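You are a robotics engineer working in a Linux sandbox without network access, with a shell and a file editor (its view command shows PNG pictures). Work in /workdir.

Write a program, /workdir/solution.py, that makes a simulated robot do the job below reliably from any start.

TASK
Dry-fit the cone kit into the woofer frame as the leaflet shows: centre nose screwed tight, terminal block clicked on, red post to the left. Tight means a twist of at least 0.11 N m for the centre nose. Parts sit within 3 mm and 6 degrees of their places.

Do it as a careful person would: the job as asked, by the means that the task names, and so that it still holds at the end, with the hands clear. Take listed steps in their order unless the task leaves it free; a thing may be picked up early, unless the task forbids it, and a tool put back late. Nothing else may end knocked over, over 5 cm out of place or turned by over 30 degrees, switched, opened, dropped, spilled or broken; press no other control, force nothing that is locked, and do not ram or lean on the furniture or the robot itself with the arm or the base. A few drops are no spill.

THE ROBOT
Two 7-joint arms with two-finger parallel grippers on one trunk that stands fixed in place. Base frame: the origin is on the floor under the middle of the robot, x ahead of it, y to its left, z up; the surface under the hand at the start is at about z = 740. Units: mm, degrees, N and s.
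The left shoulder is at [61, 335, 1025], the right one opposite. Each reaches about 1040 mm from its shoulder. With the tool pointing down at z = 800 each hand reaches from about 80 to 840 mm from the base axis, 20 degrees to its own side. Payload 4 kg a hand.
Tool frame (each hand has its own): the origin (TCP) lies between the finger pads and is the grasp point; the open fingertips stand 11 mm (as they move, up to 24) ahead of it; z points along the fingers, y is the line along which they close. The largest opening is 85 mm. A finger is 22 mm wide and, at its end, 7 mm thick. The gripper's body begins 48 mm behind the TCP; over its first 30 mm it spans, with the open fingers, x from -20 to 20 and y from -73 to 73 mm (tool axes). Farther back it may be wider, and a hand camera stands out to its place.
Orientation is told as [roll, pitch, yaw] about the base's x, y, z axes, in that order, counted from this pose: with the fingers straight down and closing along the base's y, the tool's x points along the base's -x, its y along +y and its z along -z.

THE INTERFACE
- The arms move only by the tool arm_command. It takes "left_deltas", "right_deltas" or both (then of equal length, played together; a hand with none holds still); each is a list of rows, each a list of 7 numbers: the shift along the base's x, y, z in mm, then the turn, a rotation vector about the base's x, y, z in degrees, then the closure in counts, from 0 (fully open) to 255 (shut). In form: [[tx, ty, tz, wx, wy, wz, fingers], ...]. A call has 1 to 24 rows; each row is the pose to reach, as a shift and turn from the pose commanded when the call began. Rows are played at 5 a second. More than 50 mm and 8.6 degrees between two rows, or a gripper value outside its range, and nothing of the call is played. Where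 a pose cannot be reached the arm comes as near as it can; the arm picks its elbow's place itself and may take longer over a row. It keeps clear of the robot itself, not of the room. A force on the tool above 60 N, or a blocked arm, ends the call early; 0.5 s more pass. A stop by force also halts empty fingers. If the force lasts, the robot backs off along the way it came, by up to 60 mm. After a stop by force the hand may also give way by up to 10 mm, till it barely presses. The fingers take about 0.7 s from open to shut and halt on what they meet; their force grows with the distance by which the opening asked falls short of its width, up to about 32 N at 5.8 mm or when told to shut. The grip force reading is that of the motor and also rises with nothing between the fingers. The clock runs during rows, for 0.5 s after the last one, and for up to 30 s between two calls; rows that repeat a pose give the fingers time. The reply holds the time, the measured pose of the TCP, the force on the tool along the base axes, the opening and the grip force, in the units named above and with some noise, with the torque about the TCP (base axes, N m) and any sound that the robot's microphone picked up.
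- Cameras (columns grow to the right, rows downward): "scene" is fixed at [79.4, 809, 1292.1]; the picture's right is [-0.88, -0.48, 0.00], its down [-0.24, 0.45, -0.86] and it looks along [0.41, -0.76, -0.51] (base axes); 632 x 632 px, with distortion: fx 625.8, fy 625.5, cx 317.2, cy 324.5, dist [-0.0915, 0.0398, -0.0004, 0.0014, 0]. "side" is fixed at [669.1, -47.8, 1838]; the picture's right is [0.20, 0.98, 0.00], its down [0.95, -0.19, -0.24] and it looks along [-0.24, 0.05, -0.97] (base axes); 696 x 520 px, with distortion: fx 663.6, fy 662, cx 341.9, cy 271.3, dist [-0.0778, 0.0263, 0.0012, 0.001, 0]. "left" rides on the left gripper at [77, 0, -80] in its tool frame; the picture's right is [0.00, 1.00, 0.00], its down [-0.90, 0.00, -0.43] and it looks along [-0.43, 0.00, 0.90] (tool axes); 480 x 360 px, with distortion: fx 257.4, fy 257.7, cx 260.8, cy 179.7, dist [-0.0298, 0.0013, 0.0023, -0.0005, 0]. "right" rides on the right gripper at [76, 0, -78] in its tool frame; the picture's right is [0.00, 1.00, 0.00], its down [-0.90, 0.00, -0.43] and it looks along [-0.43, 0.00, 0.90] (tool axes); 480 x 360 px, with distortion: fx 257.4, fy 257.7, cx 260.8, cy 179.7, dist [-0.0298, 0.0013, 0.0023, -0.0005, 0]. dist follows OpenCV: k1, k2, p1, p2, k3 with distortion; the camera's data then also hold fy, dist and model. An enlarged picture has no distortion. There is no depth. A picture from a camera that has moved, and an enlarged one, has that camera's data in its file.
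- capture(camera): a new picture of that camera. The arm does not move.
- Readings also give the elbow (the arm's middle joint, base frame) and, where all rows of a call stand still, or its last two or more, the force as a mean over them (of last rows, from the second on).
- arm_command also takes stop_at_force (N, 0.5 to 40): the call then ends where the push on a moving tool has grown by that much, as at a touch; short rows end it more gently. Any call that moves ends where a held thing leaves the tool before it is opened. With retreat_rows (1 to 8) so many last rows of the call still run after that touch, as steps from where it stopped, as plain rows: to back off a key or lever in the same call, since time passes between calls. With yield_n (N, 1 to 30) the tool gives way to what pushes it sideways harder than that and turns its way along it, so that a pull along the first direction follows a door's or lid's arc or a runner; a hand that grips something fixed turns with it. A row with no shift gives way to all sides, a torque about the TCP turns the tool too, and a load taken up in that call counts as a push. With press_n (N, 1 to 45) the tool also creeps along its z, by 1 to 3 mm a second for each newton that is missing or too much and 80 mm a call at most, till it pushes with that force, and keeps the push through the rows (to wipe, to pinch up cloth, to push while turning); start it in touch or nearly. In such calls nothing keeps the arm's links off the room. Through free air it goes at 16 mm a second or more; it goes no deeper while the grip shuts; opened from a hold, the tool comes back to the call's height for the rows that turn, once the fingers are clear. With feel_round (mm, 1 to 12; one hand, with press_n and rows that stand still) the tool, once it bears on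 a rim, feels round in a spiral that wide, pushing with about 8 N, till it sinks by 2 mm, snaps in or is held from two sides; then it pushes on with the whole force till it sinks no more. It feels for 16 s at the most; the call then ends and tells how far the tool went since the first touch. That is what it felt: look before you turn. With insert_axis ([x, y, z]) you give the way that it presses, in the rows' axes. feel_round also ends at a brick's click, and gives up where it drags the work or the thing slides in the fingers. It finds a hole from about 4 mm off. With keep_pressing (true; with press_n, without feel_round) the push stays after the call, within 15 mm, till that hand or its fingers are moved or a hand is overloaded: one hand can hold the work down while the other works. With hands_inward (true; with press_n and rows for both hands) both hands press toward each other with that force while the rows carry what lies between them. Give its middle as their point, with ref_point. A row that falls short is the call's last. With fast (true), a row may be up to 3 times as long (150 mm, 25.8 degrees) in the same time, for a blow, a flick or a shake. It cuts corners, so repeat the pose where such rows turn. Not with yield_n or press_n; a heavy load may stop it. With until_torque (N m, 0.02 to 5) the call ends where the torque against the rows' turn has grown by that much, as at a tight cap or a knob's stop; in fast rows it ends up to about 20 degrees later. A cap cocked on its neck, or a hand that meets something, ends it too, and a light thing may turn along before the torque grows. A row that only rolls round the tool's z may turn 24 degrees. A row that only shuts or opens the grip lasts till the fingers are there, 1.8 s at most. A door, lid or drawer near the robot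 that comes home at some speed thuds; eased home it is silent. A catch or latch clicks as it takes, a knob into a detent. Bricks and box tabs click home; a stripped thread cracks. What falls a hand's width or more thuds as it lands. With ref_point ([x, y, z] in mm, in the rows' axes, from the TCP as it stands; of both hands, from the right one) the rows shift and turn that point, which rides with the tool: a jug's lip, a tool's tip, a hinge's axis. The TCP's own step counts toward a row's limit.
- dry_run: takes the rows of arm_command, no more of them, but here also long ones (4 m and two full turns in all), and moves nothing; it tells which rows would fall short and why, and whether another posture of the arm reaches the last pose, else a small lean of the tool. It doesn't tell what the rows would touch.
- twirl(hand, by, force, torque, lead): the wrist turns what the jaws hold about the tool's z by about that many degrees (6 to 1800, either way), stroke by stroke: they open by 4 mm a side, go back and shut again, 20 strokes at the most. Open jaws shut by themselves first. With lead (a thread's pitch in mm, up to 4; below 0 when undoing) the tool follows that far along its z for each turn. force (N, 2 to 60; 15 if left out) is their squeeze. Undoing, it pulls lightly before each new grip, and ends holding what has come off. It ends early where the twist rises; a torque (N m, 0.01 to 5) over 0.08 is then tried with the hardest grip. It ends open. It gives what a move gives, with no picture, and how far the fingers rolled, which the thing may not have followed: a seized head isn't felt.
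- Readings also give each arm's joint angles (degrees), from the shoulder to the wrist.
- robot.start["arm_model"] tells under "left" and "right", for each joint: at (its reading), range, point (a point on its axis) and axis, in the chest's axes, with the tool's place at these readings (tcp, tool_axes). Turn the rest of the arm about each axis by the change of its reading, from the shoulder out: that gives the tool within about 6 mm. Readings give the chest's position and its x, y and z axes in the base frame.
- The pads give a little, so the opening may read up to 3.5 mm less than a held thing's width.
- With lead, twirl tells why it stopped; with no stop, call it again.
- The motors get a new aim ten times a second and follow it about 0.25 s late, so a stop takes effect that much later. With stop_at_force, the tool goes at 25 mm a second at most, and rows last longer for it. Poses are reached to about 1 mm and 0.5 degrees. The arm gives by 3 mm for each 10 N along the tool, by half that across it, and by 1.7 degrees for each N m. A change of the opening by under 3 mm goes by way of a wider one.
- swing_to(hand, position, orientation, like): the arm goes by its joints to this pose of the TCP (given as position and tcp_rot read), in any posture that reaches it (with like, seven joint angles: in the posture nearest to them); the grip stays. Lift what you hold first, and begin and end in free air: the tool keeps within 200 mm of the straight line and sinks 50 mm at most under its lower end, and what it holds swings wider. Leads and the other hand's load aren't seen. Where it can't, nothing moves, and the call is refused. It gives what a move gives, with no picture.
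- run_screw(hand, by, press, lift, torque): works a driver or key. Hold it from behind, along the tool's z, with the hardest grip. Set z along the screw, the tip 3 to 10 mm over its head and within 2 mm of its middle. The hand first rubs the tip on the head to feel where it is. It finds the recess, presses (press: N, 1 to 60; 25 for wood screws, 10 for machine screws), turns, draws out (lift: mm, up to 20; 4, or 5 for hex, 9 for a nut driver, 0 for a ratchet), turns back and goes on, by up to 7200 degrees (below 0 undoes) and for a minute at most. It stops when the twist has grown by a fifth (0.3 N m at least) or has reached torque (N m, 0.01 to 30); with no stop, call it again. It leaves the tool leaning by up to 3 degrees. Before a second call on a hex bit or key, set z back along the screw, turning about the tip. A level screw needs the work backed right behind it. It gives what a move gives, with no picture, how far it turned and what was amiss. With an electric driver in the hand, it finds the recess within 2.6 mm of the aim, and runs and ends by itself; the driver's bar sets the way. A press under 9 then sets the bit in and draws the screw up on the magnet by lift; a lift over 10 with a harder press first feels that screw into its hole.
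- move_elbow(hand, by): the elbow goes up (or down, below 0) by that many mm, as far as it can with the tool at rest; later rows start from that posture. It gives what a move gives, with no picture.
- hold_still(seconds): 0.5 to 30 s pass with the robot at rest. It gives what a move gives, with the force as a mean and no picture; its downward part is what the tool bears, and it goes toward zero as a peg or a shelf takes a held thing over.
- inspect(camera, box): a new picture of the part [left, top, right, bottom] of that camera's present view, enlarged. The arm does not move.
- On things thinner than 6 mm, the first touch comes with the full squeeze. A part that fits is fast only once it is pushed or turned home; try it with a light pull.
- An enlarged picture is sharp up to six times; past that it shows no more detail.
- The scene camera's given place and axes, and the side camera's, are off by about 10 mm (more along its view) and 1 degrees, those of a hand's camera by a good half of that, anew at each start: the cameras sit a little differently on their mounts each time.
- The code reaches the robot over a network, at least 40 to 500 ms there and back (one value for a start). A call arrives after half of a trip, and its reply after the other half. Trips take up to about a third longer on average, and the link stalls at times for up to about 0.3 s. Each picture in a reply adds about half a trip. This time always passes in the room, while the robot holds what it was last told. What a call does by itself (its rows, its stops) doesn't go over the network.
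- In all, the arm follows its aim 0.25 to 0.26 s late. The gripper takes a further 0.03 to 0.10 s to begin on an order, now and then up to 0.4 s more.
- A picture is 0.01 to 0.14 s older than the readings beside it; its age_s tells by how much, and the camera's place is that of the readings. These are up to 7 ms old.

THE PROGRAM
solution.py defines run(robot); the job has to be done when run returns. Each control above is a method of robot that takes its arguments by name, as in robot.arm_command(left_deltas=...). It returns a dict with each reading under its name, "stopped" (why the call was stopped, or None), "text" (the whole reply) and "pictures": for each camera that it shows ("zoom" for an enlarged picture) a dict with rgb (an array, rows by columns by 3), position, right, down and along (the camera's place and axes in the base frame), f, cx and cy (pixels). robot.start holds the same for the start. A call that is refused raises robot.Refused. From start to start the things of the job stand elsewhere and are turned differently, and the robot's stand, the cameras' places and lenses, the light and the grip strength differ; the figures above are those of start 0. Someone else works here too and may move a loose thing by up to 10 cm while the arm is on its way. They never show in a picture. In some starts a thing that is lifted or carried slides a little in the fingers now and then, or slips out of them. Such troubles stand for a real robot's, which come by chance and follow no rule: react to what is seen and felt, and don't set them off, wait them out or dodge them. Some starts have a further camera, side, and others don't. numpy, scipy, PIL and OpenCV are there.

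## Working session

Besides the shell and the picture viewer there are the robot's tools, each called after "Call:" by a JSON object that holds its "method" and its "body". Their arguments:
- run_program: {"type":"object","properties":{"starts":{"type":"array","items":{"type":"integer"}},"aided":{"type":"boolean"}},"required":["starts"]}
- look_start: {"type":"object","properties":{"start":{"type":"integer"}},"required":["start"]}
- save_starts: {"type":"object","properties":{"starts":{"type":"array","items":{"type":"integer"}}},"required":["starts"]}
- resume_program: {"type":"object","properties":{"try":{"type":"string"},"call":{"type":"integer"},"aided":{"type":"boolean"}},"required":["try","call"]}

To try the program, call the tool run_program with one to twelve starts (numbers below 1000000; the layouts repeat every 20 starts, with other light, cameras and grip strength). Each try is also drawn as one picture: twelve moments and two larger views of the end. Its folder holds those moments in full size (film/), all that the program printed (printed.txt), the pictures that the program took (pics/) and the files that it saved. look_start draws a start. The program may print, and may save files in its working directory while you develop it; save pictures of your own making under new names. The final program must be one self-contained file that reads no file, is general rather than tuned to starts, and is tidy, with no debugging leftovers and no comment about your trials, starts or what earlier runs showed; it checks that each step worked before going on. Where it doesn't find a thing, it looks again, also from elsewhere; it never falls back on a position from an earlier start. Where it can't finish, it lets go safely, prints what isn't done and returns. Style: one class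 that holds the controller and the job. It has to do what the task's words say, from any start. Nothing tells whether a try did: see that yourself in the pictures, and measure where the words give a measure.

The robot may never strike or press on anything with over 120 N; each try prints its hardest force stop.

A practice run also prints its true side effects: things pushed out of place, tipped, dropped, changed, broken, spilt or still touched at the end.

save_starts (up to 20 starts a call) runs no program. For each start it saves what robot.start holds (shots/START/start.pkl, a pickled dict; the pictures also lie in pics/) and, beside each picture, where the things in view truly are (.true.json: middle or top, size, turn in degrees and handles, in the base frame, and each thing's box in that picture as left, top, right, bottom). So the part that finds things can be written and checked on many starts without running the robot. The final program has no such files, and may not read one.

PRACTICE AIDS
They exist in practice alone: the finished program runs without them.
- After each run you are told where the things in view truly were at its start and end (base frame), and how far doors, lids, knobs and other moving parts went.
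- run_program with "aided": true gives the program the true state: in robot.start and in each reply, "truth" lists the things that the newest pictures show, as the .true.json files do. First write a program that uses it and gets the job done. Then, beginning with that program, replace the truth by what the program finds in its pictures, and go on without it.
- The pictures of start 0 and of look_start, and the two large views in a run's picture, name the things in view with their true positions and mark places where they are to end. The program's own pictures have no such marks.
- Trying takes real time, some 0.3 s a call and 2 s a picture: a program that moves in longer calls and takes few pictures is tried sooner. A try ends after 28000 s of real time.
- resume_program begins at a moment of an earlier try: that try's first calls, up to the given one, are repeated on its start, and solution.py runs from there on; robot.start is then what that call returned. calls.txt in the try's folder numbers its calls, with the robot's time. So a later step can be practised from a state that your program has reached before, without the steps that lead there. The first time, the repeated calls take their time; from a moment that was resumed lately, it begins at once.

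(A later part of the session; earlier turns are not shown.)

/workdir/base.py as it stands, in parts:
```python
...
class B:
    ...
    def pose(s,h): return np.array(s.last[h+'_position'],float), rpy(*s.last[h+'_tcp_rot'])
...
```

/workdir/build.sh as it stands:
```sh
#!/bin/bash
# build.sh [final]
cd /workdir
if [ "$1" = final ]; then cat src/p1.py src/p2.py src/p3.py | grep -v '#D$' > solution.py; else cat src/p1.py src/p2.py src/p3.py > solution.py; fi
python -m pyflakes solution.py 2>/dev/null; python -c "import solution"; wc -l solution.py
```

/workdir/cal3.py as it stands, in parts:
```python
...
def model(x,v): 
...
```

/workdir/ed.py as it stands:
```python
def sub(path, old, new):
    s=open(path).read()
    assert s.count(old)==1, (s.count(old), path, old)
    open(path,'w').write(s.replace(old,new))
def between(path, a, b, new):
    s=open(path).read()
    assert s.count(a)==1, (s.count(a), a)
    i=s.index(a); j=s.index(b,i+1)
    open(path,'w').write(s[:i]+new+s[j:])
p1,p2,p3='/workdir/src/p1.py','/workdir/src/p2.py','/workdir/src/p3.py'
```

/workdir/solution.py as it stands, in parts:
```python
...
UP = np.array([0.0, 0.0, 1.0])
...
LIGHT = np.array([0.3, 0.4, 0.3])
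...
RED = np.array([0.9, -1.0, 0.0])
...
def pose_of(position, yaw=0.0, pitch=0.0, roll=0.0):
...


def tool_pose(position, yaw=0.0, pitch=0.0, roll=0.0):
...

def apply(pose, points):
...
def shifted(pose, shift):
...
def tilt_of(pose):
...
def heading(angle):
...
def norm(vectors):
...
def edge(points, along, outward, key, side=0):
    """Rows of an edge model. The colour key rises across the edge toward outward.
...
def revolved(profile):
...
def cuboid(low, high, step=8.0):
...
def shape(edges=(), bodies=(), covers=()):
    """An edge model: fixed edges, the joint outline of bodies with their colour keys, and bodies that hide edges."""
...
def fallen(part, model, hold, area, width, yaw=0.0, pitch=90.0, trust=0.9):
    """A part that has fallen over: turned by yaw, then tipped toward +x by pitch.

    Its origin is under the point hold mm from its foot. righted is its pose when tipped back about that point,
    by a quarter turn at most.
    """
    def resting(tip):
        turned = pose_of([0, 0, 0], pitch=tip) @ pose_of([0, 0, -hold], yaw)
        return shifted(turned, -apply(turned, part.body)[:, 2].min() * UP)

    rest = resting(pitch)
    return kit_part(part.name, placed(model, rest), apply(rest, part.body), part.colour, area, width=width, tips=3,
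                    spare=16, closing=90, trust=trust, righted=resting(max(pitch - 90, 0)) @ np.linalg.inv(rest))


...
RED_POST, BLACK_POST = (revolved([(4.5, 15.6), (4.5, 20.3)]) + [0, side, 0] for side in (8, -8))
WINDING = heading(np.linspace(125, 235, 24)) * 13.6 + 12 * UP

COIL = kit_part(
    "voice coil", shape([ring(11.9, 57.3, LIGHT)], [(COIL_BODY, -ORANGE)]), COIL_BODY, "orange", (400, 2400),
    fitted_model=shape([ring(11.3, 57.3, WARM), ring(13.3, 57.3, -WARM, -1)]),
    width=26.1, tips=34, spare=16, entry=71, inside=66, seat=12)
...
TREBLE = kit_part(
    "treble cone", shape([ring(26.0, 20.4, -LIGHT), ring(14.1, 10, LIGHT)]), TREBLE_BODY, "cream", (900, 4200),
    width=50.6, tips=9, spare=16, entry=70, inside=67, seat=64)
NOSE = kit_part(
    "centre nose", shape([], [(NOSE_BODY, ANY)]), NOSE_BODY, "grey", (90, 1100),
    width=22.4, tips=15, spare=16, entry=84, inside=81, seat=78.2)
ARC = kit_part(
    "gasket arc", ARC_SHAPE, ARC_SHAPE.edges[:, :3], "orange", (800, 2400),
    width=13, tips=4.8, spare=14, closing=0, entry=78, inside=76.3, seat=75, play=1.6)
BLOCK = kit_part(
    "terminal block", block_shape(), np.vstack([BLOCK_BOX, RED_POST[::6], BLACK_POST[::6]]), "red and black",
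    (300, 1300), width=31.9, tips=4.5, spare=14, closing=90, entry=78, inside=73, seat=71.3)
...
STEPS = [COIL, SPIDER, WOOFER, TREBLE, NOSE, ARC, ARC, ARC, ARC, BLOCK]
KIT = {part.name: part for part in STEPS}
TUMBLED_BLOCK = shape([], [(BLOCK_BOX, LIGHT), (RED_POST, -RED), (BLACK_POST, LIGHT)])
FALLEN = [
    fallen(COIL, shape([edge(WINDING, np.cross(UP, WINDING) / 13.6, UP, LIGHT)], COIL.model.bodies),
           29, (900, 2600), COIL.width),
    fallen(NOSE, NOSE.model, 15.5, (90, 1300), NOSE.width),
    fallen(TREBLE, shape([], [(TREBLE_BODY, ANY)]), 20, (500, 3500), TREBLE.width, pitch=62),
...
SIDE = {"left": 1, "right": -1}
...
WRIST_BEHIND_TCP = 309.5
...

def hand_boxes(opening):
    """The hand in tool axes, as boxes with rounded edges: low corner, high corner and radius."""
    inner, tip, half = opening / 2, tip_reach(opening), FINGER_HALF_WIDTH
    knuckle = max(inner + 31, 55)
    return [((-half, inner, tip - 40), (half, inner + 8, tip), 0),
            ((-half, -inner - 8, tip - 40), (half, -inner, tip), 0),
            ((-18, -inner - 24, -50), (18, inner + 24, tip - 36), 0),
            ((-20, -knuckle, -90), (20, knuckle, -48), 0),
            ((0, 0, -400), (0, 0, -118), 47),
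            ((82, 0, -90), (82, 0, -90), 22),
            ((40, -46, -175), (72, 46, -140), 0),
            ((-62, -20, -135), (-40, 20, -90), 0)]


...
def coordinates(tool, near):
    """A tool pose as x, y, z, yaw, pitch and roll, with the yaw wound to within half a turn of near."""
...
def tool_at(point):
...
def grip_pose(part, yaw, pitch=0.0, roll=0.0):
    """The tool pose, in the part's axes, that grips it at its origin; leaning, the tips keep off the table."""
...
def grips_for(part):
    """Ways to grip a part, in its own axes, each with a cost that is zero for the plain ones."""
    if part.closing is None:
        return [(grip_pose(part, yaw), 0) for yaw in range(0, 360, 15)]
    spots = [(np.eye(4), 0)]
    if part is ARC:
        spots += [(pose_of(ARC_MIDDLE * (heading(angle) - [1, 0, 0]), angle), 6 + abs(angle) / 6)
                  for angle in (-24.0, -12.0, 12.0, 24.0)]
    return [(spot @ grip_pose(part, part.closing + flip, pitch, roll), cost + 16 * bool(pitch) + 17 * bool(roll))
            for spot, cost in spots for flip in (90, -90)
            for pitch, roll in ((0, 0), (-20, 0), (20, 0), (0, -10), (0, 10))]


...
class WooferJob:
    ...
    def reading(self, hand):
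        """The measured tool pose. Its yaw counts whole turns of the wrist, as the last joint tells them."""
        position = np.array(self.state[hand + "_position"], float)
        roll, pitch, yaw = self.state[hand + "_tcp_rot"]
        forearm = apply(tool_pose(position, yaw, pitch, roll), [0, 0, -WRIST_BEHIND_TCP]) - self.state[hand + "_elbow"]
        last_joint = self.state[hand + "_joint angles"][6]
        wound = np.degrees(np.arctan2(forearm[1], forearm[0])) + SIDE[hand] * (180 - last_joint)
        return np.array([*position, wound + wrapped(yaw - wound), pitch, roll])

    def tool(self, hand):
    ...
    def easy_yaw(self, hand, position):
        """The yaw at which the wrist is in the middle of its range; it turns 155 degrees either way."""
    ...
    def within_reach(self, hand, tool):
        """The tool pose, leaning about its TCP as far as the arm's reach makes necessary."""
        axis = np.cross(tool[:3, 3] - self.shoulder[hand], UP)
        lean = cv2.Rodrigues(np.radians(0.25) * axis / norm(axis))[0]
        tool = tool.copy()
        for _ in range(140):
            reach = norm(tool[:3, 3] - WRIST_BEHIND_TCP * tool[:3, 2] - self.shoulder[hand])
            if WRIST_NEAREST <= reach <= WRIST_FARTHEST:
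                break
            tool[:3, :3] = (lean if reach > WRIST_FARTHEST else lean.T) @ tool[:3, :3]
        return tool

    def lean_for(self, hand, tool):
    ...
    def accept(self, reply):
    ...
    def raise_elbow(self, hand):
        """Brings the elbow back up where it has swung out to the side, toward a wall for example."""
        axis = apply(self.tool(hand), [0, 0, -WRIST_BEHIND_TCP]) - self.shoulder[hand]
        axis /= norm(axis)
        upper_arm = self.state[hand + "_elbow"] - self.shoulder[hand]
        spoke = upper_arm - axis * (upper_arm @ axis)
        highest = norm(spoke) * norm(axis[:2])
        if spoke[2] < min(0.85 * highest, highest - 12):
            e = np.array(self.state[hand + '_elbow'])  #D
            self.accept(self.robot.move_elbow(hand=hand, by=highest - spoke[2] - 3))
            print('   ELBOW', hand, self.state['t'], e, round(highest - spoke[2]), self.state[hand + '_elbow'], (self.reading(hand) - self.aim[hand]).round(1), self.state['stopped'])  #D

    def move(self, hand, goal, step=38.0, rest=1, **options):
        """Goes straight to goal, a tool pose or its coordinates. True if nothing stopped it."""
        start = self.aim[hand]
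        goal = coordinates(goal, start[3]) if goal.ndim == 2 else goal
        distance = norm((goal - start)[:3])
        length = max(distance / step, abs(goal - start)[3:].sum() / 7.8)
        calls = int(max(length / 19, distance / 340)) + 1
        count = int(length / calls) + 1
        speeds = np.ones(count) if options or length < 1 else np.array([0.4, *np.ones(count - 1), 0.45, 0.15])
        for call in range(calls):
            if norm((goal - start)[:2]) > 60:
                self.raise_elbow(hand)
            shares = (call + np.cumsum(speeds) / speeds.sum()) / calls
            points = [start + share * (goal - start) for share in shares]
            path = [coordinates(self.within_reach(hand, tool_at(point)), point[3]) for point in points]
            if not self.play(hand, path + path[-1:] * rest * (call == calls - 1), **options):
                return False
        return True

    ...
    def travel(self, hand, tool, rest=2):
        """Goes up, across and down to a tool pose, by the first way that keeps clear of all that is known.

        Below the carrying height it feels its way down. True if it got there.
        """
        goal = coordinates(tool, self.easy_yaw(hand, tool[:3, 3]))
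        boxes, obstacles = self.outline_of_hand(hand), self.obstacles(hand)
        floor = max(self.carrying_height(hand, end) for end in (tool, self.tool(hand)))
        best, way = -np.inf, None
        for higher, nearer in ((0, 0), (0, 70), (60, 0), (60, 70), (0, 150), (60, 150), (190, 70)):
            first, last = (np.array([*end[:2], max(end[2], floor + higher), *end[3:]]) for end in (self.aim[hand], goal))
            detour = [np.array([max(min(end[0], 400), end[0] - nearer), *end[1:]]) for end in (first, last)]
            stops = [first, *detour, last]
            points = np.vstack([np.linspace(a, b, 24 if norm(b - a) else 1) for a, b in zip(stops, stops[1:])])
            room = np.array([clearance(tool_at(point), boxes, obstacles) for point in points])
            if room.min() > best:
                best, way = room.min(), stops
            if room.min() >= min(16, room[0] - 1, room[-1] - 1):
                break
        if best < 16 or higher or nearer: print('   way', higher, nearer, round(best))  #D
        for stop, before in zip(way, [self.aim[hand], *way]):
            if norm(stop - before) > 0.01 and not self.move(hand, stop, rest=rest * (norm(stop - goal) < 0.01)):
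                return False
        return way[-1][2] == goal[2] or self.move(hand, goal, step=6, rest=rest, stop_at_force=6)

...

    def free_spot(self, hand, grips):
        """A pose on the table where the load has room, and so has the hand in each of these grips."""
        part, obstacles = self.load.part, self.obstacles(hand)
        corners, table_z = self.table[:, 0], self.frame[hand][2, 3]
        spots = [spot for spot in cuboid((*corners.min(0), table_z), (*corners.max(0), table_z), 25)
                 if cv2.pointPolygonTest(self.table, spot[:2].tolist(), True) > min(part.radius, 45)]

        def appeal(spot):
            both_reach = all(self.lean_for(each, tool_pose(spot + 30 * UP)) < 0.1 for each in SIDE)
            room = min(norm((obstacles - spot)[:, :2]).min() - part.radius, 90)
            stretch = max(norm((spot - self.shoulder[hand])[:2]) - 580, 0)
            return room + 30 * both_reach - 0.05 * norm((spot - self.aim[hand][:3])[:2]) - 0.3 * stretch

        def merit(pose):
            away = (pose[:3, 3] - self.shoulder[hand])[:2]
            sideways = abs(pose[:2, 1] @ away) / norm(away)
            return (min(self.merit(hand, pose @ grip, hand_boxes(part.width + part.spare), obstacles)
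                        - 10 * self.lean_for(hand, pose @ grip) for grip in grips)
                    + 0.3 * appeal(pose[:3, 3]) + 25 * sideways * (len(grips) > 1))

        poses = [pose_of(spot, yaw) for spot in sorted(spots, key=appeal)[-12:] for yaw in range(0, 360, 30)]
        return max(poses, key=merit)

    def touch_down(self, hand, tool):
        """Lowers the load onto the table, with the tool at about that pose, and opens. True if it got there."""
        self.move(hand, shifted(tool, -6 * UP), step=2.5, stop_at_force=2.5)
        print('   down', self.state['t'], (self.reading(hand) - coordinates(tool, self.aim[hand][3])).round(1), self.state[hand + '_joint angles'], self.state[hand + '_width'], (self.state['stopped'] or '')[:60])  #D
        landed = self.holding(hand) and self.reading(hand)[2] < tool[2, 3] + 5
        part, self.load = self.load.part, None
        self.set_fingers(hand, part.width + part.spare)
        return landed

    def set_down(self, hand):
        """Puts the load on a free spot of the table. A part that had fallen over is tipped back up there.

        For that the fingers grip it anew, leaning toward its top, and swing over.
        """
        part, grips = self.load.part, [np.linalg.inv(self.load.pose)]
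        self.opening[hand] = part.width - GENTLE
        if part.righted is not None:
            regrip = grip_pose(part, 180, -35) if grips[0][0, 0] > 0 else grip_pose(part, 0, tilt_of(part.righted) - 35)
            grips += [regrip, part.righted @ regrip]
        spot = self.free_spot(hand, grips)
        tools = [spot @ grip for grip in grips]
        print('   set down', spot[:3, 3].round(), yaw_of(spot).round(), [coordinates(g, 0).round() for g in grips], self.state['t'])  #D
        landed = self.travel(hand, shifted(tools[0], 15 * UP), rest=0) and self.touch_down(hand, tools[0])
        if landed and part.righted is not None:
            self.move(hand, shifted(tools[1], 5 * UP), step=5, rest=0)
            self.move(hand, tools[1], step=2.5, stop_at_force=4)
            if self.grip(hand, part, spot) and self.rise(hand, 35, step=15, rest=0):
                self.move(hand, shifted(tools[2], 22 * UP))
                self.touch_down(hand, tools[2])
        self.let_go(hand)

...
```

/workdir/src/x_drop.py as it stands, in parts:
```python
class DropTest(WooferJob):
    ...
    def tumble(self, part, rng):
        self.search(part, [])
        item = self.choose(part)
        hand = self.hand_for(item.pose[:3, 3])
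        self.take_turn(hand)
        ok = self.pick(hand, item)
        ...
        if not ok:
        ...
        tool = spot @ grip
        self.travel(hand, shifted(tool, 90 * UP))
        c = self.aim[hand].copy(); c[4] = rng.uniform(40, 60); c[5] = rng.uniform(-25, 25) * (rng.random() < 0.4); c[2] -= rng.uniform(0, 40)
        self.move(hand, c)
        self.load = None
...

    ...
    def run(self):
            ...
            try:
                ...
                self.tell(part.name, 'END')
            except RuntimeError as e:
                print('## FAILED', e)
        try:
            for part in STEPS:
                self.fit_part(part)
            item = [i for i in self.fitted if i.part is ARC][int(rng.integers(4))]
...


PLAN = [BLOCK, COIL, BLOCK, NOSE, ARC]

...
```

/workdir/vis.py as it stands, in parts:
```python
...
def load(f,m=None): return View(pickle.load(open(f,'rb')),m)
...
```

```bash
cd /workdir && for s in 0 3 7 12; do echo == $s; grep -n -oE "(OFF|STOP) .*" runs/020_start$s/printed.txt | sed -E 's/ +/ /g; s/the commanded.*//' | cut -c1-170 | head -9; done; n=$(grep -n "OFF" runs/020_start7/printed.txt | head -1 | cut -d: -f1); sed -n "$((n-9)),$((n+3))p" runs/020_start7/printed.txt | sed -E 's/ +/ /g' | cut -c1-200
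```

```text
== 0
11:STOP right 161.7 [366.7 -80.9 766.6 -59.2 36.8 0.2] 47.9 stopped in row 8 (right hand): the arm was blocked (upper arm on something outside); 
29:STOP right 302.7 [ 458.6 -213.2 893.8 -178.9 0.6 0.2] 25.3 stopped in row 1 (right hand): the arm was blocked; 
31:STOP right 309.4 [ 459.4 -209.1 929.4 -137.9 1.2 1.9] 84.7 stopped in row 8 (right hand): the arm was blocked (upper arm on something outside); 
36:STOP right 347.0 [ 459.9 -221.3 810.6 -239.4 -16.9 -0.2] 26.3 stopped in row 12 (right hand): the arm was blocked (upper arm on something outside); 
39:STOP right 360.4 [ 461.2 -197.7 989.7 -53.6 -3.1 0.7] 85.4 stopped in row 15 (right hand): the arm was blocked (upper arm on something outside); 
48:OFF left 415.5 [ 1.3 -5.7 2. 0. -0.1 -0.2] [-4.6, 18.1, -11.5, 73.0, 3.7, 89.1, 83.5]
84:STOP right 706.6 [ 482.3 -363.8 852.3 -59. 30. 0.6] 13.4 stopped in row 7 (right hand): the arm was blocked; 
85:STOP right 710.6 [ 481.6 -363.2 863. -59.2 30.1 0.5] 70.1 stopped in row 1 (right hand): the arm was blocked; 
179:OFF right 1389.2 [-0.4 4.4 4.3 1.4 -0.8 1. ] [-23.6, 64.3, -35.3, 97.5, -18.0, 54.5, 133.2]
== 3
12:OFF right 182.0 [ 3.4 -1.6 -0.5 -0.3 11. -0.3] [15.5, 69.4, 6.9, 77.3, 138.1, -95.1, -18.1]
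22:OFF right 243.6 [ 48.2 -19. -8.3 -296.4 -0.2 -0.2] [83.5, 71.5, 114.8, 76.4, 103.8, -117.6, -175.3]
26:OFF right 265.3 [-20. 73.7 -21.3 273.3 -0.2 -0.1] [24.0, 16.3, 16.2, 79.6, 175.4, -84.9, 175.4]
38:OFF right 392.2 [ -1. 0.2 -0.2 -360. 0. 0. ] [70.3, 36.4, 29.5, 123.4, 150.4, -9.2, -10.6]
42:OFF right 417.2 [ 2.2 -2.5 0.9 -0.1 -7.7 -0.1] [97.4, 67.1, 46.8, 94.4, 175.3, -58.8, 60.6]
43:OFF right 422.7 [ 4.2 -3.6 -23.8 360.1 -0. -0.1] [9.0, 46.5, -7.8, 115.1, 132.1, -39.2, 148.4]
50:OFF right 467.9 [ 2. -2.2 -0.2 -360. 7.7 -0.1] [93.6, 48.5, 41.7, 121.0, 172.7, -20.6, -85.9]
51:OFF right 473.6 [ 1.5 -1.3 -13.3 360.1 -0.1 -0.1] [15.6, 63.2, 2.3, 84.9, 143.1, -80.8, -20.7]
58:OFF right 512.0 [ 3.8 -2.8 -0.7 -360.1 11.3 0.1] [93.6, 48.9, 46.4, 121.4, 154.0, -21.8, -64.9]
== 7
11:STOP right 172.2 [ 354.5 -308. 794.8 -86.8 29.3 1.4] 32.0 stopped in row 11 (right hand): the arm was blocked; 
18:STOP right 222.7 [ 329.1 -282.4 788.8 -89.5 28.2 0. ] 32.1 stopped in row 11 (right hand): the arm was blocked (upper arm on something outside); 
28:STOP right 291.1 [ 328.6 -283.3 789.4 -89.5 28.9 0.5] 31.6 stopped in row 11 (right hand): the arm was blocked (upper arm on something outside); 
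35:STOP right 341.6 [ 327.8 -282.4 788.3 -89. 29.7 0. ] 32.0 stopped in row 11 (right hand): the arm was blocked (upper arm on something outside); 
42:OFF left 388.2 [ 1.1 -7.7 0.5 -0.6 0.3 0. ] [10.8, 16.8, -30.2, 99.7, 8.8, 66.1, 117.6]
53:OFF right 454.4 [-1.4 -2.6 39.6 78.4 0. 0. ] [85.1, 87.9, 114.7, 104.0, 98.5, -113.3, -175.3]
73:OFF right 628.3 [ -0.5 -0.2 -0.5 -360. 0.1 0. ] [82.5, 62.6, 61.9, 124.6, 146.2, -42.6, -90.4]
76:OFF right 653.9 [ -0.9 4.1 -42.4 -139.5 19.1 0.2] [157.8, 12.4, 154.3, 139.4, 175.3, -33.0, 175.5]
81:OFF right 696.8 [ -0.3 0.7 0.3 360.1 -0.1 0.1] [-11.9, 40.9, 22.8, 128.8, 121.5, -54.0, 175.2]
== 12
12:STOP right 164.0 [ 282.7 -143.9 774.2 -59. 55.2 0.2] 31.9 stopped in row 3 (right hand): the arm was blocked; 
18:STOP right 208.4 [ 277.5 -138.5 784.9 -57.5 45.5 1.2] 32.0 stopped in row 13 (right hand): the arm was blocked; 
25:STOP right 255.0 [ 279.6 -138.6 785.3 -59.3 43.3 0.5] 32.2 stopped in row 13 (right hand): the arm was blocked (upper arm on something outside); 
38:STOP left 328.0 [498. 137.4 873.7 48.8 0.2 -0.3] 23.6 stopped in row 18 (left hand): the held thing left the tool; 
75:STOP right 655.5 [ 517.4 -329. 848.1 -89.2 32.7 0.4] 13.2 stopped in row 7 (right hand): the arm was blocked (upper arm on something outside); 
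94:STOP left 743.9 [548.9 319.7 879.7 89.9 0. 0. ] 29.8 stopped in row 1 (left hand): the held thing left the tool; 
 squeeze 3.0 31.9 16.6 set down [ 329. -277. 740.] 90.0 [array([ 0., -0., 27., 180., 0., 0.]), array([ 13., -0., 25., -180., -35., 0.]), array([ -12., -0., 21., -180., 55., -0.])] 315.9
 down 329.8 [-0.7 -0.7 0.3 0.1 0. -0.2] [-0.3, 32.1, -14.5, 138.0, 34.9, 13.2, 43.7] 31.9 stopped in row 8 (right hand): the force on the tool changed
 squeeze 3.0 32.0 16.4 STOP right 341.6 [ 327.8 -282.4 788.3 -89. 29.7 0. ] 32.0 stopped in row 11 (right hand): the arm was blocked (upper arm on something outside); the commanded pose is now the mea
 down 343.8 [ 1.5 7.8 27.3 3.2 -24.5 1.3] [-53.5, 45.9, -44.0, 134.6, 2.8, 19.0, 106.9] 32.0 stopped in row 3 (right hand): the arm was blocked (upper ar
## turned 346.8 [('termin', 329, -257, 748, -176, 90)]
## END 346.8 [('termin', 329, -257, 748, -176, 90)]
voice coil right t 356.2 at [536. 90. 833. -90. 0. -0.] grip [ 0. 0. 58. -90. 0. 0.] room 34 look q0.85 [ 1.1 -2.6] #29
 squeeze 3.0 25.6 11.4## dropped 375.4 [('voice ', 383, -13, 753, -4, 90)]
 ELBOW right 378.7 [ 400. -341.3 1273.5] 76 [321.5, -236.0, 1342.4] [-0.6 0. 0. -0.2 0. -0.2] None
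 OFF left 388.2 [ 1.1 -7.7 0.5 -0.6 0.3 0. ] [10.8, 16.8, -30.2, 99.7, 8.8, 66.1, 117.6]
 search voice coil [378. 117. 740.] [(array([383., -13.]), -95, 1, 0.48)] #30
 no way [383.6 -12.2 840.8 84.4 0.1 0.1] stopped in row 5 (left hand): the force on the tool changed by as much as was asked; the commanded pose now lies on the row's line, as far along as the tool go
## turned 396.3 [('voice ', 383, -13, 753, -4, 90)]
```

```bash
cd /workdir && cat > e1.py <<'EOF'
from ed import *
sub(p2,'''    fallen(COIL, shape([edge(WINDING, np.cross(UP, WINDING) / 13.6, UP, LIGHT)], COIL.model.bodies),
           29, (900, 2600), COIL.width, (WINDING - 6 * UP, WINDING + 38 * UP)),
''','''    fallen(COIL, LYING_COIL, 29, (900, 2600), COIL.width, (WINDING - 6 * UP, WINDING + 38 * UP)),
''')
sub(p2,'''TUMBLED_BLOCK = shape''','''WINDING = heading(np.linspace(125, 235, 24)) * 13 + 12 * UP
LYING_COIL = shape([edge(WINDING, np.cross(UP, WINDING) / 13, UP, LIGHT)],
                   [(revolved([(13.3, 0), (13.3, 12), (13, 56.4)]), -RED)])
TUMBLED_BLOCK = shape''')
sub(p2,'''WINDING = heading(np.linspace(125, 235, 24)) * 13.6 + 12 * UP
''','')
sub(p2,'''    Its origin is under the point hold mm from its foot. righted is its pose when tipped back about that point,
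    by a quarter turn at most.
''','''    Its origin is under the point hold mm from its foot. righted is its pose when tipped back about that point,
    far enough for it to settle on its next face.
''')
sub(p2,'resting(max(pitch - 90, 0))','resting(max(pitch - 77, 0))')
sub(p3,'''def hand_boxes(opening):''','''def wrist_of(tool):
    return apply(tool, [0, 0, -WRIST_BEHIND_TCP])


def hand_boxes(opening):''')
sub(p3,'apply(tool_pose(position, yaw, pitch, roll), [0, 0, -WRIST_BEHIND_TCP]) - self','wrist_of(tool_pose(position, yaw, pitch, roll)) - self')
sub(p3,'norm(tool[:3, 3] - WRIST_BEHIND_TCP * tool[:3, 2] - self.shoulder[hand])','norm(wrist_of(tool) - self.shoulder[hand])')
sub(p3,'apply(self.tool(hand), [0, 0, -WRIST_BEHIND_TCP]) - self.shoulder[hand]','wrist_of(self.tool(hand)) - self.shoulder[hand]')
sub(p3,'''        distance = norm((goal - start)[:3])
        length = max(distance / step, abs(goal - start)[3:].sum() / 7.8)
        calls = int(max(length / 19, distance / 340)) + 1
''','''        way = goal - start
        length = max(norm(way[:3]) / step, abs(way[3:]).sum() / 7.8)
        calls = int(max(length / 19, norm(way[:3]) / 340, norm(way[4:]) / 28)) + 1
''')
sub(p3,'''            if norm((goal - start)[:2]) > 60:
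''','''            if norm((wrist_of(tool_at(goal)) - wrist_of(tool_at(start)))[:2]) > 60:
''')
sub(p3,'points = [start + share * (goal - start) for share in shares]','points = [start + share * way for share in shares]')
sub(p3,'''    def move(self, hand, goal, step=38.0''','''    def unflip_wrist(self, hand):
        """Swings the arm back to its first posture, high above the table, if its wrist has flipped over."""
        start = self.robot.start
        if abs(self.state[hand + "_joint angles"][4]) > 115:
            print('   UNFLIP', hand, self.state['t'], self.state[hand + '_joint angles'])  #D
            self.move(hand, np.array([*self.aim[hand][:2], 1080, self.aim[hand][3], 0, 0]))
            self.accept(self.robot.swing_to(hand=hand, position=start[hand + "_position"],
                                            orientation=start[hand + "_tcp_rot"], like=start[hand + "_joint angles"]))
            self.aim[hand] = self.reading(hand)
            print('   UNFLIPPED', self.state['t'], self.state[hand + '_joint angles'], self.state['stopped'])  #D

    def move(self, hand, goal, step=38.0''')
sub(p3,'''        goal = coordinates(tool, self.easy_yaw(hand, tool[:3, 3]))
        boxes, obstacles''','''        self.unflip_wrist(hand)
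        goal = coordinates(tool, self.easy_yaw(hand, tool[:3, 3]))
        boxes, obstacles''')
sub(p3,'''cost + 16 * bool(pitch) + 17 * bool(roll))
            for spot, cost in spots for flip in (90, -90)
            for pitch, roll in ((0, 0), (-20, 0), (20, 0), (0, -10), (0, 10))]
''','''cost + 0.8 * abs(pitch) + 1.7 * abs(roll))
            for spot, cost in spots for flip in (90, -90)
            for pitch, roll in ((0, 0), (-20, 0), (20, 0), (38, 0), (0, -10), (0, 10))]
''')
between(p3,'    def free_spot','    def touch_down','''    def free_spot(self, hand, grips):
        """A pose on the table where the load has room, and so has the hand in each of these grips.

        The arm leans its hand best when it is well stretched and the wrist swings sideways, toward the other arm.
        """
        part, obstacles, leans = self.load.part, self.obstacles(hand), len(grips) > 1
        corners, table_z = self.table[:, 0], self.frame[hand][2, 3]
        spots = [spot for spot in cuboid((*corners.min(0), table_z), (*corners.max(0), table_z), 25)
                 if cv2.pointPolygonTest(self.table, spot[:2].tolist(), True) > min(part.radius, 45)]

        def appeal(spot):
            both_reach = all(self.lean_for(each, tool_pose(spot + 30 * UP)) < 0.1 for each in SIDE)
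            room = min(norm((obstacles - spot)[:, :2]).min() - part.radius, 90)
            stretch = norm((spot - self.shoulder[hand])[:2])
            awkward = max(stretch - 580, 0) + leans * (max(460 - stretch, 0) + max(SIDE[hand] * spot[1] - 230, 0))
            return room + 30 * both_reach - 0.05 * norm((spot - self.aim[hand][:3])[:2]) - 0.3 * awkward

        def merit(pose):
            inward = SIDE[hand] * np.cross(pose[:3, 3] - self.shoulder[hand], UP)
            swing = sum(wrist_of(pose @ grip) - pose[:3, 3] for grip in grips) @ inward / norm(inward)
            return (min(self.merit(hand, pose @ grip, hand_boxes(part.width + part.spare), obstacles)
                        - 10 * self.lean_for(hand, pose @ grip) for grip in grips)
                    + 0.3 * appeal(pose[:3, 3]) + 0.4 * swing * leans)

        poses = [pose_of(spot, yaw) for spot in sorted(spots, key=appeal)[-30:] for yaw in range(0, 360, 30)]
        return max(poses, key=merit)

''')
sub(p3,'''            regrip = grip_pose(part, 180, -35) if grips[0][0, 0] > 0 else grip_pose(part, 0, tilt_of(part.righted) - 35)
''','''            facing_top = grips[0][0, 0] > 0
            regrip = grip_pose(part, 180, 55 - tilt_of(part.righted)) if facing_top else grip_pose(part, 0, 55)
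''')
sub('/workdir/src/x_drop.py','''        self.travel(hand, shifted(tool, 90 * UP))
        c = self.aim[hand].copy(); c[4] = rng.uniform(40, 60); c[5] = rng.uniform(-25, 25) * (rng.random() < 0.4); c[2] -= rng.uniform(0, 40)
''','''        spot = self.free_spot(hand, [grip, tool_pose([0, 0, 70], coordinates(grip, 0)[3], 45)])
        self.travel(hand, shifted(spot @ grip, 70 * UP))
        c = self.aim[hand].copy(); c[4] = rng.uniform(40, 55); c[5] = rng.uniform(-20, 20) * (rng.random() < 0.4); c[2] -= rng.uniform(10, 45)
''')
sub('/workdir/src/x_drop.py','''        try:
            for part in STEPS:''','''        try:
            for part in STEPS if FULL else 1 / 0:''')
sub('/workdir/src/x_drop.py','''        except RuntimeError as e:
            print('## FAILED', e)
        self.let_go''','''        except (RuntimeError, ZeroDivisionError) as e:
            print('## FAILED', e)
        self.let_go''')
sub('/workdir/src/x_drop.py','PLAN = [BLOCK, COIL, BLOCK, NOSE, ARC]','PLAN, FULL = [BLOCK, COIL, NOSE, BLOCK, COIL, TREBLE], False')
EOF
python e1.py && ./build.sh && cat src/x_drop.py >> solution.py && python -c "import solution"; grep -A12 "left 743.9" runs/020_start12/printed.txt | sed -E 's/ +/ /g' | cut -c1-170 | head -8
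```

```text
1462 solution.py
 squeeze 3.0 32.5 7.1 STOP left 743.9 [548.9 319.7 879.7 89.9 0. 0. ] 29.8 stopped in row 1 (left hand): the held thing left the tool; the commanded pose is now the measu
 check woofer q0.18 [-0.4 -3.3] 0.0 True frame q0.69 [-0.2 0.1] 0.2 #72
 check woofer q0.11 [-0.2 -2.6] -0.0 True frame q0.92 [-0.3 0.4] 0.4 #73
 => (False, False) 757.8 [('woofer', 551, 322, 755, 23, 0)] [-586. 148.]
 search woofer cone [550. 319. 740.] [(array([550., 321.]), 0, 0, 1.0)] #74
woofer cone left t 771.6 at [550. 321. 805. 45. 0. -0.] grip [ 0. 0. 34. 45. 0. 0.] room 122 look q1.00 [0.2 0.9] #75
 squeeze 3.0 32.8 7.2 squeeze 7.5 32.8 19.0 hand 32.8 q0.86 [-0. 0.5] -0.0 ['true [-1. -1. 0.] tilt 0'] #76
 frame q0.89 [0.2 0.1] 0.0 yaw 46 #77
```

Call:
{"method": "run_program", "body": {"starts": [0,3,7,12], "aided": true}}

```text
start 0: the program ran to its end; ended at 808 s after 352 calls; force stops 0; side effects: none; picture: runs/021_start0/film.png
truly, at the start (base frame, mm): voice coil middle [595.0, -3.0, 769.0], turned 69.0 degrees; spider ring middle [417.0, 442.0, 746.0], turned -2.0 degrees; woofer cone middle [387.0, 259.0, 755.0], turned -1.0 degrees; treble cone middle [548.0, -85.0, 750.0], turned 114.0 degrees; gasket arc middle [414.0, -143.0, 745.0], turned -142.0 degrees; gasket arc middle [470.0, -402.0, 745.0], turned 118.0 degrees; gasket arc middle [543.0, -230.0, 745.0], turned 81.0 degrees; gasket arc middle [359.0, -275.0, 745.0], turned 64.0 degrees; centre nose middle [660.0, -270.0, 760.0], turned 178.0 degrees; terminal block middle [642.0, -324.0, 750.0], turned -57.0 degrees; woofer frame middle [466.0, 60.0, 782.0], turned -90.0 degrees; leaflet middle [799.0, 97.0, 873.0], turned -95.0 degrees
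truly, at the end (base frame, mm): voice coil middle [407.0, -245.0, 753.0], turned -160.0 degrees; spider ring middle [417.0, 442.0, 746.0], turned -2.0 degrees; woofer cone middle [387.0, 259.0, 755.0], turned -1.0 degrees; treble cone middle [593.0, -92.0, 750.0], turned -25.0 degrees; gasket arc middle [414.0, -143.0, 745.0], turned -142.0 degrees; gasket arc middle [470.0, -402.0, 745.0], turned 118.0 degrees; gasket arc middle [543.0, -230.0, 745.0], turned 81.0 degrees; gasket arc middle [358.0, -276.0, 745.0], turned 65.0 degrees; centre nose middle [623.0, -244.0, 760.0], turned -77.0 degrees; terminal block middle [361.0, -69.0, 750.0], turned 60.0 degrees; bezel ring middle [360.0, 620.0, 755.0], turned -90.0 degrees; round grille middle [460.0, 620.0, 744.0], turned -90.0 degrees; torn driver middle [560.0, 620.0, 754.0], turned -90.0 degrees; woofer frame middle [466.0, 60.0, 782.0], turned -90.0 degrees
 31.9 stopped in row 12 (right hand): the force on the tool change
## turned 561.2 [('termin', 361, -69, 750, 60, 0)]
   search terminal block [350. -65. 866.] [(array([362., -70.]), 150, 0, 0.94)] #35
## END 571.1 [('termin', 361, -69, 750, 60, 0)]
   UNFLIP right 571.1 [55.3, 14.9, 16.7, 100.4, 175.1, -65.5, -48.6]
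   UNFLIPPED 594.0 [-37.4, 19.6, -75.7, 88.8, 19.3, 86.3, 141.2] None
voice coil right t 598.9 at [ 462. -228.  833.  -15.    0.    0.] grip [  0.   0.  58. -15.   0.   0.] room 60 look q0.81 [0.3 0.7] #36
   squeeze 3.0 25.9 11.7## dropped 629.9 [('voice ', 407, -245, 753, -160, 90)]
   STOP right 638.1 [ 458.5 -222.6  948.9 -121.    18.6    2.7] 85.2 stopped in row 6 (right hand): the arm was blocked (upper arm on something outside); the commanded pose is now the measured one None
   search voice coil [ 458. -221.  740.] [] #37
   perched q0.37 [ 2.6 -1.3 13.1] 10.9 #38
   ELBOW right 646.4 [ 360.2 -243.5 1304.2] 49 [296.9, -201.2, 1347.2] [ 0.6  1.6 -0.1 -0.  -0.1  0. ] None
   search voice coil [ 458. -221.  740.] [] #39
   ELBOW left 657.5 [ 108.6  524.  1392.8] 45 [105.3, 432.6, 1431.7] [-1.1 -0.2  0.4  0.3  0.1  0.1] None
   OFF left 672.6 [ 0.2 -3.9  1.6  0.3  0.1  0.1] [15.4, 38.5, -48.3, 49.5, 28.1, 101.2, 38.9]
   ELBOW left 674.3 [ 311.1  267.4 1355.8] 23 [286.1, 250.3, 1369.0] [0.4 0.3 1.1 0.2 0.1 0.1] None
   search all voice coil [] #47
   perched q0.40 [ 1.2  2.6 30.9] 8.5 #48
   search voice coil [ 458. -221.  740.] [] #49
   search all voice coil [] #57
   perched q0.38 [ 3.  -1.9 16.1] 12.8 #58
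## FAILED the voice coil was not found
treble cone right t 746.9 at [549. -84. 793. -90.   0.  -0.] grip [  0.   0.  30. -90.   0.   0.] room 22 look q1.00 [-0.7 -1.9] #59
   squeeze 3.0 51.1 14.8   ELBOW right 770.0 [ 212.9  -13.  1261.1] 45 [263.4, -76.0, 1294.7] [ 1.9 -0.3 -0.4 -0.2 -0.1 -0.1] None
   OFF right 772.2 [ 2.   0.5  4.1 -0.  -0.9  0.1] [72.6, 64.1, 37.7, 84.8, 28.3, 47.5, -126.9]
## dropped 776.8 [('treble', 593, -92, 750, -25, 0)]
   ELBOW right 778.7 [ 168.3   17.3 1238.4] 36 [223.8, -27.9, 1268.9] [-0.4 -1.2 -4.9 -0.1  0.4  0. ] None
   OFF right 788.3 [-0.6 -0.4 -4.4  0.   0.2  0.1] [40.7, 41.1, 30.7, 61.2, 160.0, -82.5, -40.9]
   search treble cone [576. -71. 740.] [(array([592., -93.]), 0, 0, 1.0)] #60
## END 788.3 [('treble', 593, -92, 750, -25, 0)]
## FAILED division by zero
   UNFLIP right 790.9 [40.7, 41.1, 30.7, 61.2, 160.0, -82.5, -40.9]
   UNFLIPPED 804.9 [-37.6, 19.6, -75.7, 88.9, 19.3, 86.2, 141.5] None

start 3: the program ran to its end; ended at 684 s after 281 calls; force stops 0; side effects: none; picture: runs/021_start3/film.png
truly, at the start (base frame, mm): voice coil middle [343.0, 94.0, 769.0], turned -148.0 degrees; spider ring middle [571.0, 370.0, 746.0], turned -31.0 degrees; woofer cone middle [487.0, 207.0, 755.0], turned -17.0 degrees; treble cone middle [528.0, -120.0, 750.0], turned -11.0 degrees; gasket arc middle [414.0, -196.0, 745.0], turned 140.0 degrees; gasket arc middle [378.0, -293.0, 745.0], turned 178.0 degrees; gasket arc middle [667.0, -111.0, 745.0], turned -122.0 degrees; gasket arc middle [622.0, -339.0, 745.0], turned -56.0 degrees; centre nose middle [595.0, -238.0, 760.0], turned -89.0 degrees; terminal block middle [780.0, -258.0, 750.0], turned -82.0 degrees; woofer frame middle [516.0, 10.0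, 782.0], turned -90.0 degrees; leaflet middle [848.0, 35.0, 873.0], turned -86.0 degrees
truly, at the end (base frame, mm): voice coil middle [447.0, -156.0, 769.0], turned -151.0 degrees; spider ring middle [571.0, 370.0, 746.0], turned -31.0 degrees; woofer cone middle [487.0, 207.0, 755.0], turned -17.0 degrees; treble cone middle [393.0, 67.0, 750.0], turned 51.0 degrees; gasket arc middle [414.0, -196.0, 745.0], turned 140.0 degrees; gasket arc middle [378.0, -293.0, 745.0], turned 178.0 degrees; gasket arc middle [667.0, -111.0, 745.0], turned -122.0 degrees; gasket arc middle [622.0, -339.0, 745.0], turned -56.0 degrees; centre nose middle [570.0, -193.0, 760.0], turned -84.0 degrees; terminal block middle [355.0, -66.0, 750.0], turned -150.0 degrees; bezel ring middle [410.0, 570.0, 755.0], turned -90.0 degrees; round grille middle [510.0, 570.0, 744.0], turned -90.0 degrees; torn driver middle [610.0, 570.0, 754.0], turned -90.0 degrees
9] [0.4 0.3 0.2 0.3 0.1 0.1] None
   squeeze 3.0 31.9 8.3   down 473.8 [ 1.  -0.2  1.9  0.2 -0.   0.1] [7.7, 42.1, -22.9, 116.7, -15.4, 26.4, -71.2] 31.9 stopped in row 11 (right hand): the force on the tool change
## turned 476.7 [('termin', 355, -66, 750, -150, 0)]
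   search terminal block [358. -71. 870.] [(array([356., -66.]), -60, 0, 1.0)] #31
## END 485.8 [('termin', 355, -66, 750, -150, 0)]
   ELBOW right 496.2 [ 310.2 -376.1 1359. ] 71 [183.0, -300.7, 1425.6] [ 0.4 -0.1 -0.1 -0.1  0.1 -0.1] None
voice coil right t 500.7 at [ 521. -206.  833.  -15.    0.    0.] grip [  0.   0.  58. -15.   0.   0.] room 25 look q0.87 [0.7 0.6] #32
   squeeze 3.0 26.0 8.6## dropped 531.3 [('voice ', 339, 63, 753, 49, 90)]
   search voice coil [352.  85. 740.] [(array([338.,  64.]), 139, 1, 0.76)] #33
voice coil right t 547.7 at [339.  64. 803. -41.   0.  -0.] grip [   0.    0.   27. -180.    0.    0.] room 49 look q0.79 [0.6 0.7] #34
   squeeze 3.0 26.6 7.7   set down [ 450. -161.  740.] -60.0 [array([   0.,    0.,   27., -180.,   -0.,   -0.]), array([   9.,   -0.,   26., -180.,  -22.,    0.]), array([  -9.,   -0.,   43., -180.,   55.,   -0.])] 552.6
   ELBOW right 562.2 [ 370.  -225.3 1291.1] 82 [255.1, -176.2, 1362.5] [ 1.8  1.3 -0.6  0.  -0.1  0. ] None
   down 575.9 [-0.5  0.2 -0.4  0.   0.2  0.3] [38.6, 41.1, 22.3, 111.0, -26.8, 33.3, -58.4] 26.6 stopped in row 8 (right hand): the force on the tool changed
   squeeze 3.0 26.4 8.0   down 590.9 [0.1 0.2 1.4 0.  0.  0.1] [89.5, 71.2, 54.8, 101.6, -1.5, 47.1, -110.3] 26.4 stopped in row 11 (right hand): the force on the tool change
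## turned 593.8 [('voice ', 447, -156, 769, -151, 0)]
   ELBOW right 596.4 [  54.6   44.4 1219. ] 96 [177.2, -41.1, 1304.6] [ 0.8 -0.6  0.3 -0.1  0.  -0. ] None
   search voice coil [ 446. -154.  868.] [(array([ 448., -157.]), 0, 0, 0.97)] #35
## END 606.1 [('voice ', 447, -156, 769, -151, 0)]
   UNFLIP right 606.1 [33.8, 18.6, 12.6, 94.7, 175.7, -67.3, -49.3]
   UNFLIPPED 623.5 [-32.1, 22.7, -75.0, 88.6, 22.4, 85.3, 136.6] None
treble cone right t 637.1 at [ 528. -120.  793. -285.    0.    0.] grip [ 0.  0. 30. 75.  0.  0.] room 26 look q0.94 [ 1.3 -0.1] #36
   squeeze 3.0 51.5 12.0## dropped 663.4 [('treble', 393, 67, 750, 51, 0)]
   search treble cone [377.  85. 740.] [(array([394.,  67.]), 0, 0, 1.0)] #37
## END 673.4 [('treble', 393, 67, 750, 51, 0)]
## FAILED division by zero
   ELBOW right 679.3 [ 385.1 -229.9 1274.7] 111 [238.0, -187.9, 1375.3] [ 0.  -0.2 -0.5 -0.2  0.2 -0. ] None

start 7: the program ran to its end; ended at 851 s after 328 calls; force stops 0; side effects: none; picture: runs/021_start7/film.png
truly, at the start (base frame, mm): voice coil middle [536.0, 89.0, 769.0], turned 59.0 degrees; spider ring middle [399.0, 273.0, 746.0], turned -167.0 degrees; woofer cone middle [561.0, 291.0, 755.0], turned 56.0 degrees; treble cone middle [457.0, -219.0, 750.0], turned -96.0 degrees; gasket arc middle [317.0, -14.0, 745.0], turned -62.0 degrees; gasket arc middle [389.0, -449.0, 745.0], turned -96.0 degrees; gasket arc middle [661.0, -311.0, 745.0], turned -38.0 degrees; gasket arc middle [312.0, -137.0, 745.0], turned -119.0 degrees; centre nose middle [636.0, -179.0, 760.0], turned -34.0 degrees; terminal block middle [443.0, -367.0, 750.0], turned -144.0 degrees; woofer frame middle [467.0, -40.0, 782.0], turned -90.0 degrees; leaflet middle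 [789.0, 46.0, 873.0], turned -93.0 degrees; torn driver middle [560.0, 520.0, 754.0], turned -90.0 degrees
truly, at the end (base frame, mm): voice coil middle [473.0, 187.0, 769.0], turned 7.0 degrees; spider ring middle [399.0, 273.0, 746.0], turned -167.0 degrees; woofer cone middle [561.0, 291.0, 755.0], turned 56.0 degrees; treble cone middle [485.0, -251.0, 750.0], turned 120.0 degrees; gasket arc middle [317.0, -14.0, 745.0], turned -62.0 degrees; gasket arc middle [389.0, -449.0, 745.0], turned -96.0 degrees; gasket arc middle [661.0, -311.0, 745.0], turned -38.0 degrees; gasket arc middle [312.0, -137.0, 745.0], turned -119.0 degrees; centre nose middle [381.0, 67.0, 760.0], turned -42.0 degrees; terminal block middle [361.0, -222.0, 750.0], turned -60.0 degrees; bezel ring middle [360.0, 520.0, 755.0], turned -90.0 degrees; round grille middle [460.0, 520.0, 744.0], turned -90.0 degrees; torn driver middle [560.0, 520.0, 754.0], turned -90.0 degrees; driver middle [440.0, 620.0, 754.0], turned -90.0 degrees
  1.   0.  -0.   0.3 -0. ] None
   down 626.7 [ 0.1  1.4  1.3 -0.2 -0.   0.2] [46.3, 61.9, -10.3, 60.2, -14.3, 62.3, -74.2] 31.7 stopped in row 11 (left hand): the force on the tool changed
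## turned 629.8 [('termin', 361, -222, 750, -60, 0)]
   search terminal block [ 363. -221.  870.] [(array([ 362., -223.]), 30, 0, 0.99)] #35
## END 639.9 [('termin', 361, -222, 750, -60, 0)]
voice coil left t 651.9 at [473. 187. 833.  90.   0.   0.] grip [ 0.  0. 58. 90.  0.  0.] room 40 look q0.69 [-0.5  0.2] #36
   squeeze 3.0 26.3 16.3## dropped 682.0 [('voice ', 466, 122, 753, 123, 90)]
   search voice coil [452. 142. 740.] [(array([464., 121.]), -147, 1, 0.73)] #37
voice coil left t 698.5 at [464. 121. 803.  33.   0.  -0.] grip [   0.    0.   27. -180.    0.    0.] room 24 look q0.80 [-0.2  0.7] #38
   squeeze 3.0 26.2 16.4   set down [476. 191. 740.] 60.0 [array([   1.,    0.,   27., -180.,    0.,   -0.]), array([   9.,   -0.,   26., -180.,  -22.,    0.]), array([  -9.,   -0.,   43., -180.,   55.,   -0.])] 703.7
   ELBOW left 713.7 [ 388.9  412.2 1273.4] 111 [284.3, 293.0, 1378.3] [ 0.2 -0.8 -0.5  0.  -0.3  0. ] None
   down 728.4 [0.1 0.  0.3 0.1 0.  0.1] [34.6, 42.2, 24.3, 108.6, -28.6, 35.2, -52.5] 26.2 stopped in row 8 (left hand): the force on the tool changed 
   squeeze 3.0 26.4 15.2   ELBOW left 742.1 [ 180.4   29.7 1294.5] 49 [237.3, 109.4, 1337.3] [-0.2  0.1 -0.  -0.1 -0.2 -0.2] None
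   down 747.0 [-0.2  0.2  2.1  0.2  0.   0.2] [72.1, 60.5, 30.9, 103.3, 33.1, 47.9, -138.7] 26.4 stopped in row 10 (left hand): the force on the tool changed
## turned 750.1 [('voice ', 473, 187, 769, 7, 0)]
   search voice coil [472. 184. 869.] [(array([473., 188.]), 0, 0, 0.98)] #39
## END 760.7 [('voice ', 473, 187, 769, 7, 0)]
   UNFLIP left 760.7 [28.7, 20.3, 12.9, 92.2, 175.2, -68.1, -48.8]
   UNFLIPPED 775.8 [0.3, 30.4, -34.2, 76.9, 17.0, 77.6, 145.4] None
treble cone right t 785.8 at [ 457. -219.  793.  -90.   -0.    0.] grip [  0.   0.  30. -90.   0.   0.] room 25 look q0.91 [ 0.4 -0.2] #40
   squeeze 3.0 50.5 12.3## dropped 816.1 [('treble', 485, -251, 750, 120, 0)]
   ELBOW right 819.6 [  98.4   35.4 1232.9] 112 [206.9, -91.4, 1338.5] [-0.6  0.5  1.3 -0.  -0.   0.1] None
   search treble cone [ 476. -228.  740.] [(array([ 485., -252.]), 0, 0, 1.0)] #41
## END 828.7 [('treble', 485, -251, 750, 120, 0)]
## FAILED division by zero
   UNFLIP right 831.7 [22.4, 19.4, 12.0, 93.5, 175.7, -67.7, -49.3]
   UNFLIPPED 847.5 [-32.5, 20.6, -72.4, 87.7, 19.7, 86.1, 139.9] None

start 12: the program ran to its end; ended at 721 s after 308 calls; force stops 0; side effects: none; picture: runs/021_start12/film.png
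truly, at the start (base frame, mm): voice coil middle [577.0, 84.0, 769.0], turned 122.0 degrees; spider ring middle [287.0, 215.0, 746.0], turned -3.0 degrees; woofer cone middle [550.0, 320.0, 755.0], turned 27.0 degrees; treble cone middle [482.0, -185.0, 750.0], turned -121.0 degrees; gasket arc middle [562.0, -163.0, 745.0], turned 78.0 degrees; gasket arc middle [534.0, -356.0, 745.0], turned 95.0 degrees; gasket arc middle [385.0, -270.0, 745.0], turned -154.0 degrees; gasket arc middle [277.0, -295.0, 745.0], turned -104.0 degrees; centre nose middle [512.0, -262.0, 760.0], turned -141.0 degrees; terminal block middle [645.0, -294.0, 750.0], turned -162.0 degrees; woofer frame middle [417.0, -40.0, 782.0], turned -90.0 degrees; leaflet middle [734.0, -23.0, 873.0], turned -90.0 degrees
truly, at the end (base frame, mm): voice coil middle [541.0, 137.0, 769.0], turned -33.0 degrees; spider ring middle [287.0, 215.0, 746.0], turned -3.0 degrees; woofer cone middle [623.0, 320.0, 755.0], turned 28.0 degrees; treble cone middle [321.0, 60.0, 750.0], turned 85.0 degrees; gasket arc middle [562.0, -163.0, 745.0], turned 78.0 degrees; gasket arc middle [534.0, -356.0, 745.0], turned 95.0 degrees; gasket arc middle [385.0, -270.0, 745.0], turned -154.0 degrees; gasket arc middle [277.0, -295.0, 745.0], turned -104.0 degrees; centre nose middle [474.0, -256.0, 752.0], turned -81.0 degrees; terminal block middle [422.0, 195.0, 750.0], turned 150.0 degrees; round grille middle [410.0, 520.0, 744.0], turned -90.0 degrees; bezel ring middle [310.0, 520.0, 755.0], turned -90.0 degrees; torn driver middle [510.0, 520.0, 754.0], turned -90.0 degrees
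,  33.,   0., -22.,   0.])] 496.6
   down 517.5 [ 0.2  0.2 -0.1 -0.2  0.   0.1] [39.6, 39.0, 26.7, 119.0, -34.9, 29.6, -46.7] 31.9 stopped in row 8 (left hand): the force on the tool changed 
   ELBOW left 523.0 [ 143.5    2.4 1271.4] 62 [218.4, 82.6, 1330.5] [ 0.4 -0.1 -0.   0.1 -0.1  0.3] None
   squeeze 3.0 32.4 8.7   down 537.3 [-0.1 -0.5  1.   0.2  0.1  0.3] [-12.7, 44.4, -24.2, 110.8, -5.8, 36.3, -61.6] 32.4 stopped in row 11 (left hand): the force on the tool changed
## turned 540.0 [('termin', 422, 195, 750, 150, 0)]
   search terminal block [425. 200. 870.] [(array([421., 195.]), -120, 0, 0.95)] #41
## END 548.7 [('termin', 422, 195, 750, 150, 0)]
   ELBOW left 558.4 [ 269.1  467.6 1363.3] 68 [190.6, 373.4, 1425.5] [ 0.2 -0.1  0.1 -0.1  0.   0.1] None
voice coil left t 562.4 at [541. 137. 833.  30.  -0.   0.] grip [ 0.  0. 58. 30.  0.  0.] room 72 look q0.91 [0.7 0.4] #42
   squeeze 3.0 26.0 8.0## dropped 591.3 [('voice ', 530, 144, 753, 168, 90)]
   search voice coil [541. 143. 740.] [(array([528., 142.]), -102, 1, 0.75)] #43
voice coil left t 606.7 at [528. 142. 803.  78.   0.   0.] grip [   0.    0.   27. -180.    0.    0.] room 43 look q0.77 [0.2 0.2] #44
   squeeze 3.0 26.3 7.4   set down [541. 143. 740.] 90.0 [array([  -0.,   -0.,   27., -180.,    0.,    0.]), array([   9.,   -0.,   26., -180.,  -22.,    0.]), array([  -9.,   -0.,   43., -180.,   55.,   -0.])] 610.8
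   down 631.6 [ 0.1  0.1 -0.1 -0.3 -0.1 -0. ] [22.6, 47.0, 2.4, 91.5, -2.7, 41.5, -108.8] 26.3 stopped in row 8 (left hand): the force on the tool changed 
   squeeze 3.0 26.5 9.5   down 646.3 [ 0.1 -0.3  2.   0.2 -0.1  0.1] [51.5, 74.3, 22.7, 52.7, 18.8, 91.8, -133.4] 26.5 stopped in row 11 (left hand): the force on the tool changed
## turned 649.1 [('voice ', 541, 137, 769, -33, 0)]
   search voice coil [541. 133. 868.] [(array([541., 136.]), 0, 0, 0.94)] #45
## END 659.4 [('voice ', 541, 137, 769, -33, 0)]
   ELBOW left 663.0 [ 385.3  404.4 1280.5] 102 [292.6, 312.8, 1374.9] [ 0.3  0.2  0.5  0.1 -0.1  0.1] None
treble cone right t 671.9 at [ 482. -184.  793.  -90.    0.    0.] grip [  0.   0.  30. -90.   0.   0.] room 20 look q0.97 [ 0.6 -0.3] #46
   squeeze 3.0 50.4 5.4## dropped 699.8 [('treble', 321, 60, 750, 85, 0)]
   search treble cone [299.  68. 740.] [(array([321.,  61.]), 0, 0, 1.0)] #47
## END 710.1 [('treble', 321, 60, 750, 85, 0)]
## FAILED division by zero
   ELBOW right 715.7 [ 378.4 -237.8 1282.6] 128 [193.5, -211.5, 1403.2] [ 0.1 -0.3  0.2  0.   0.   0. ] None
```

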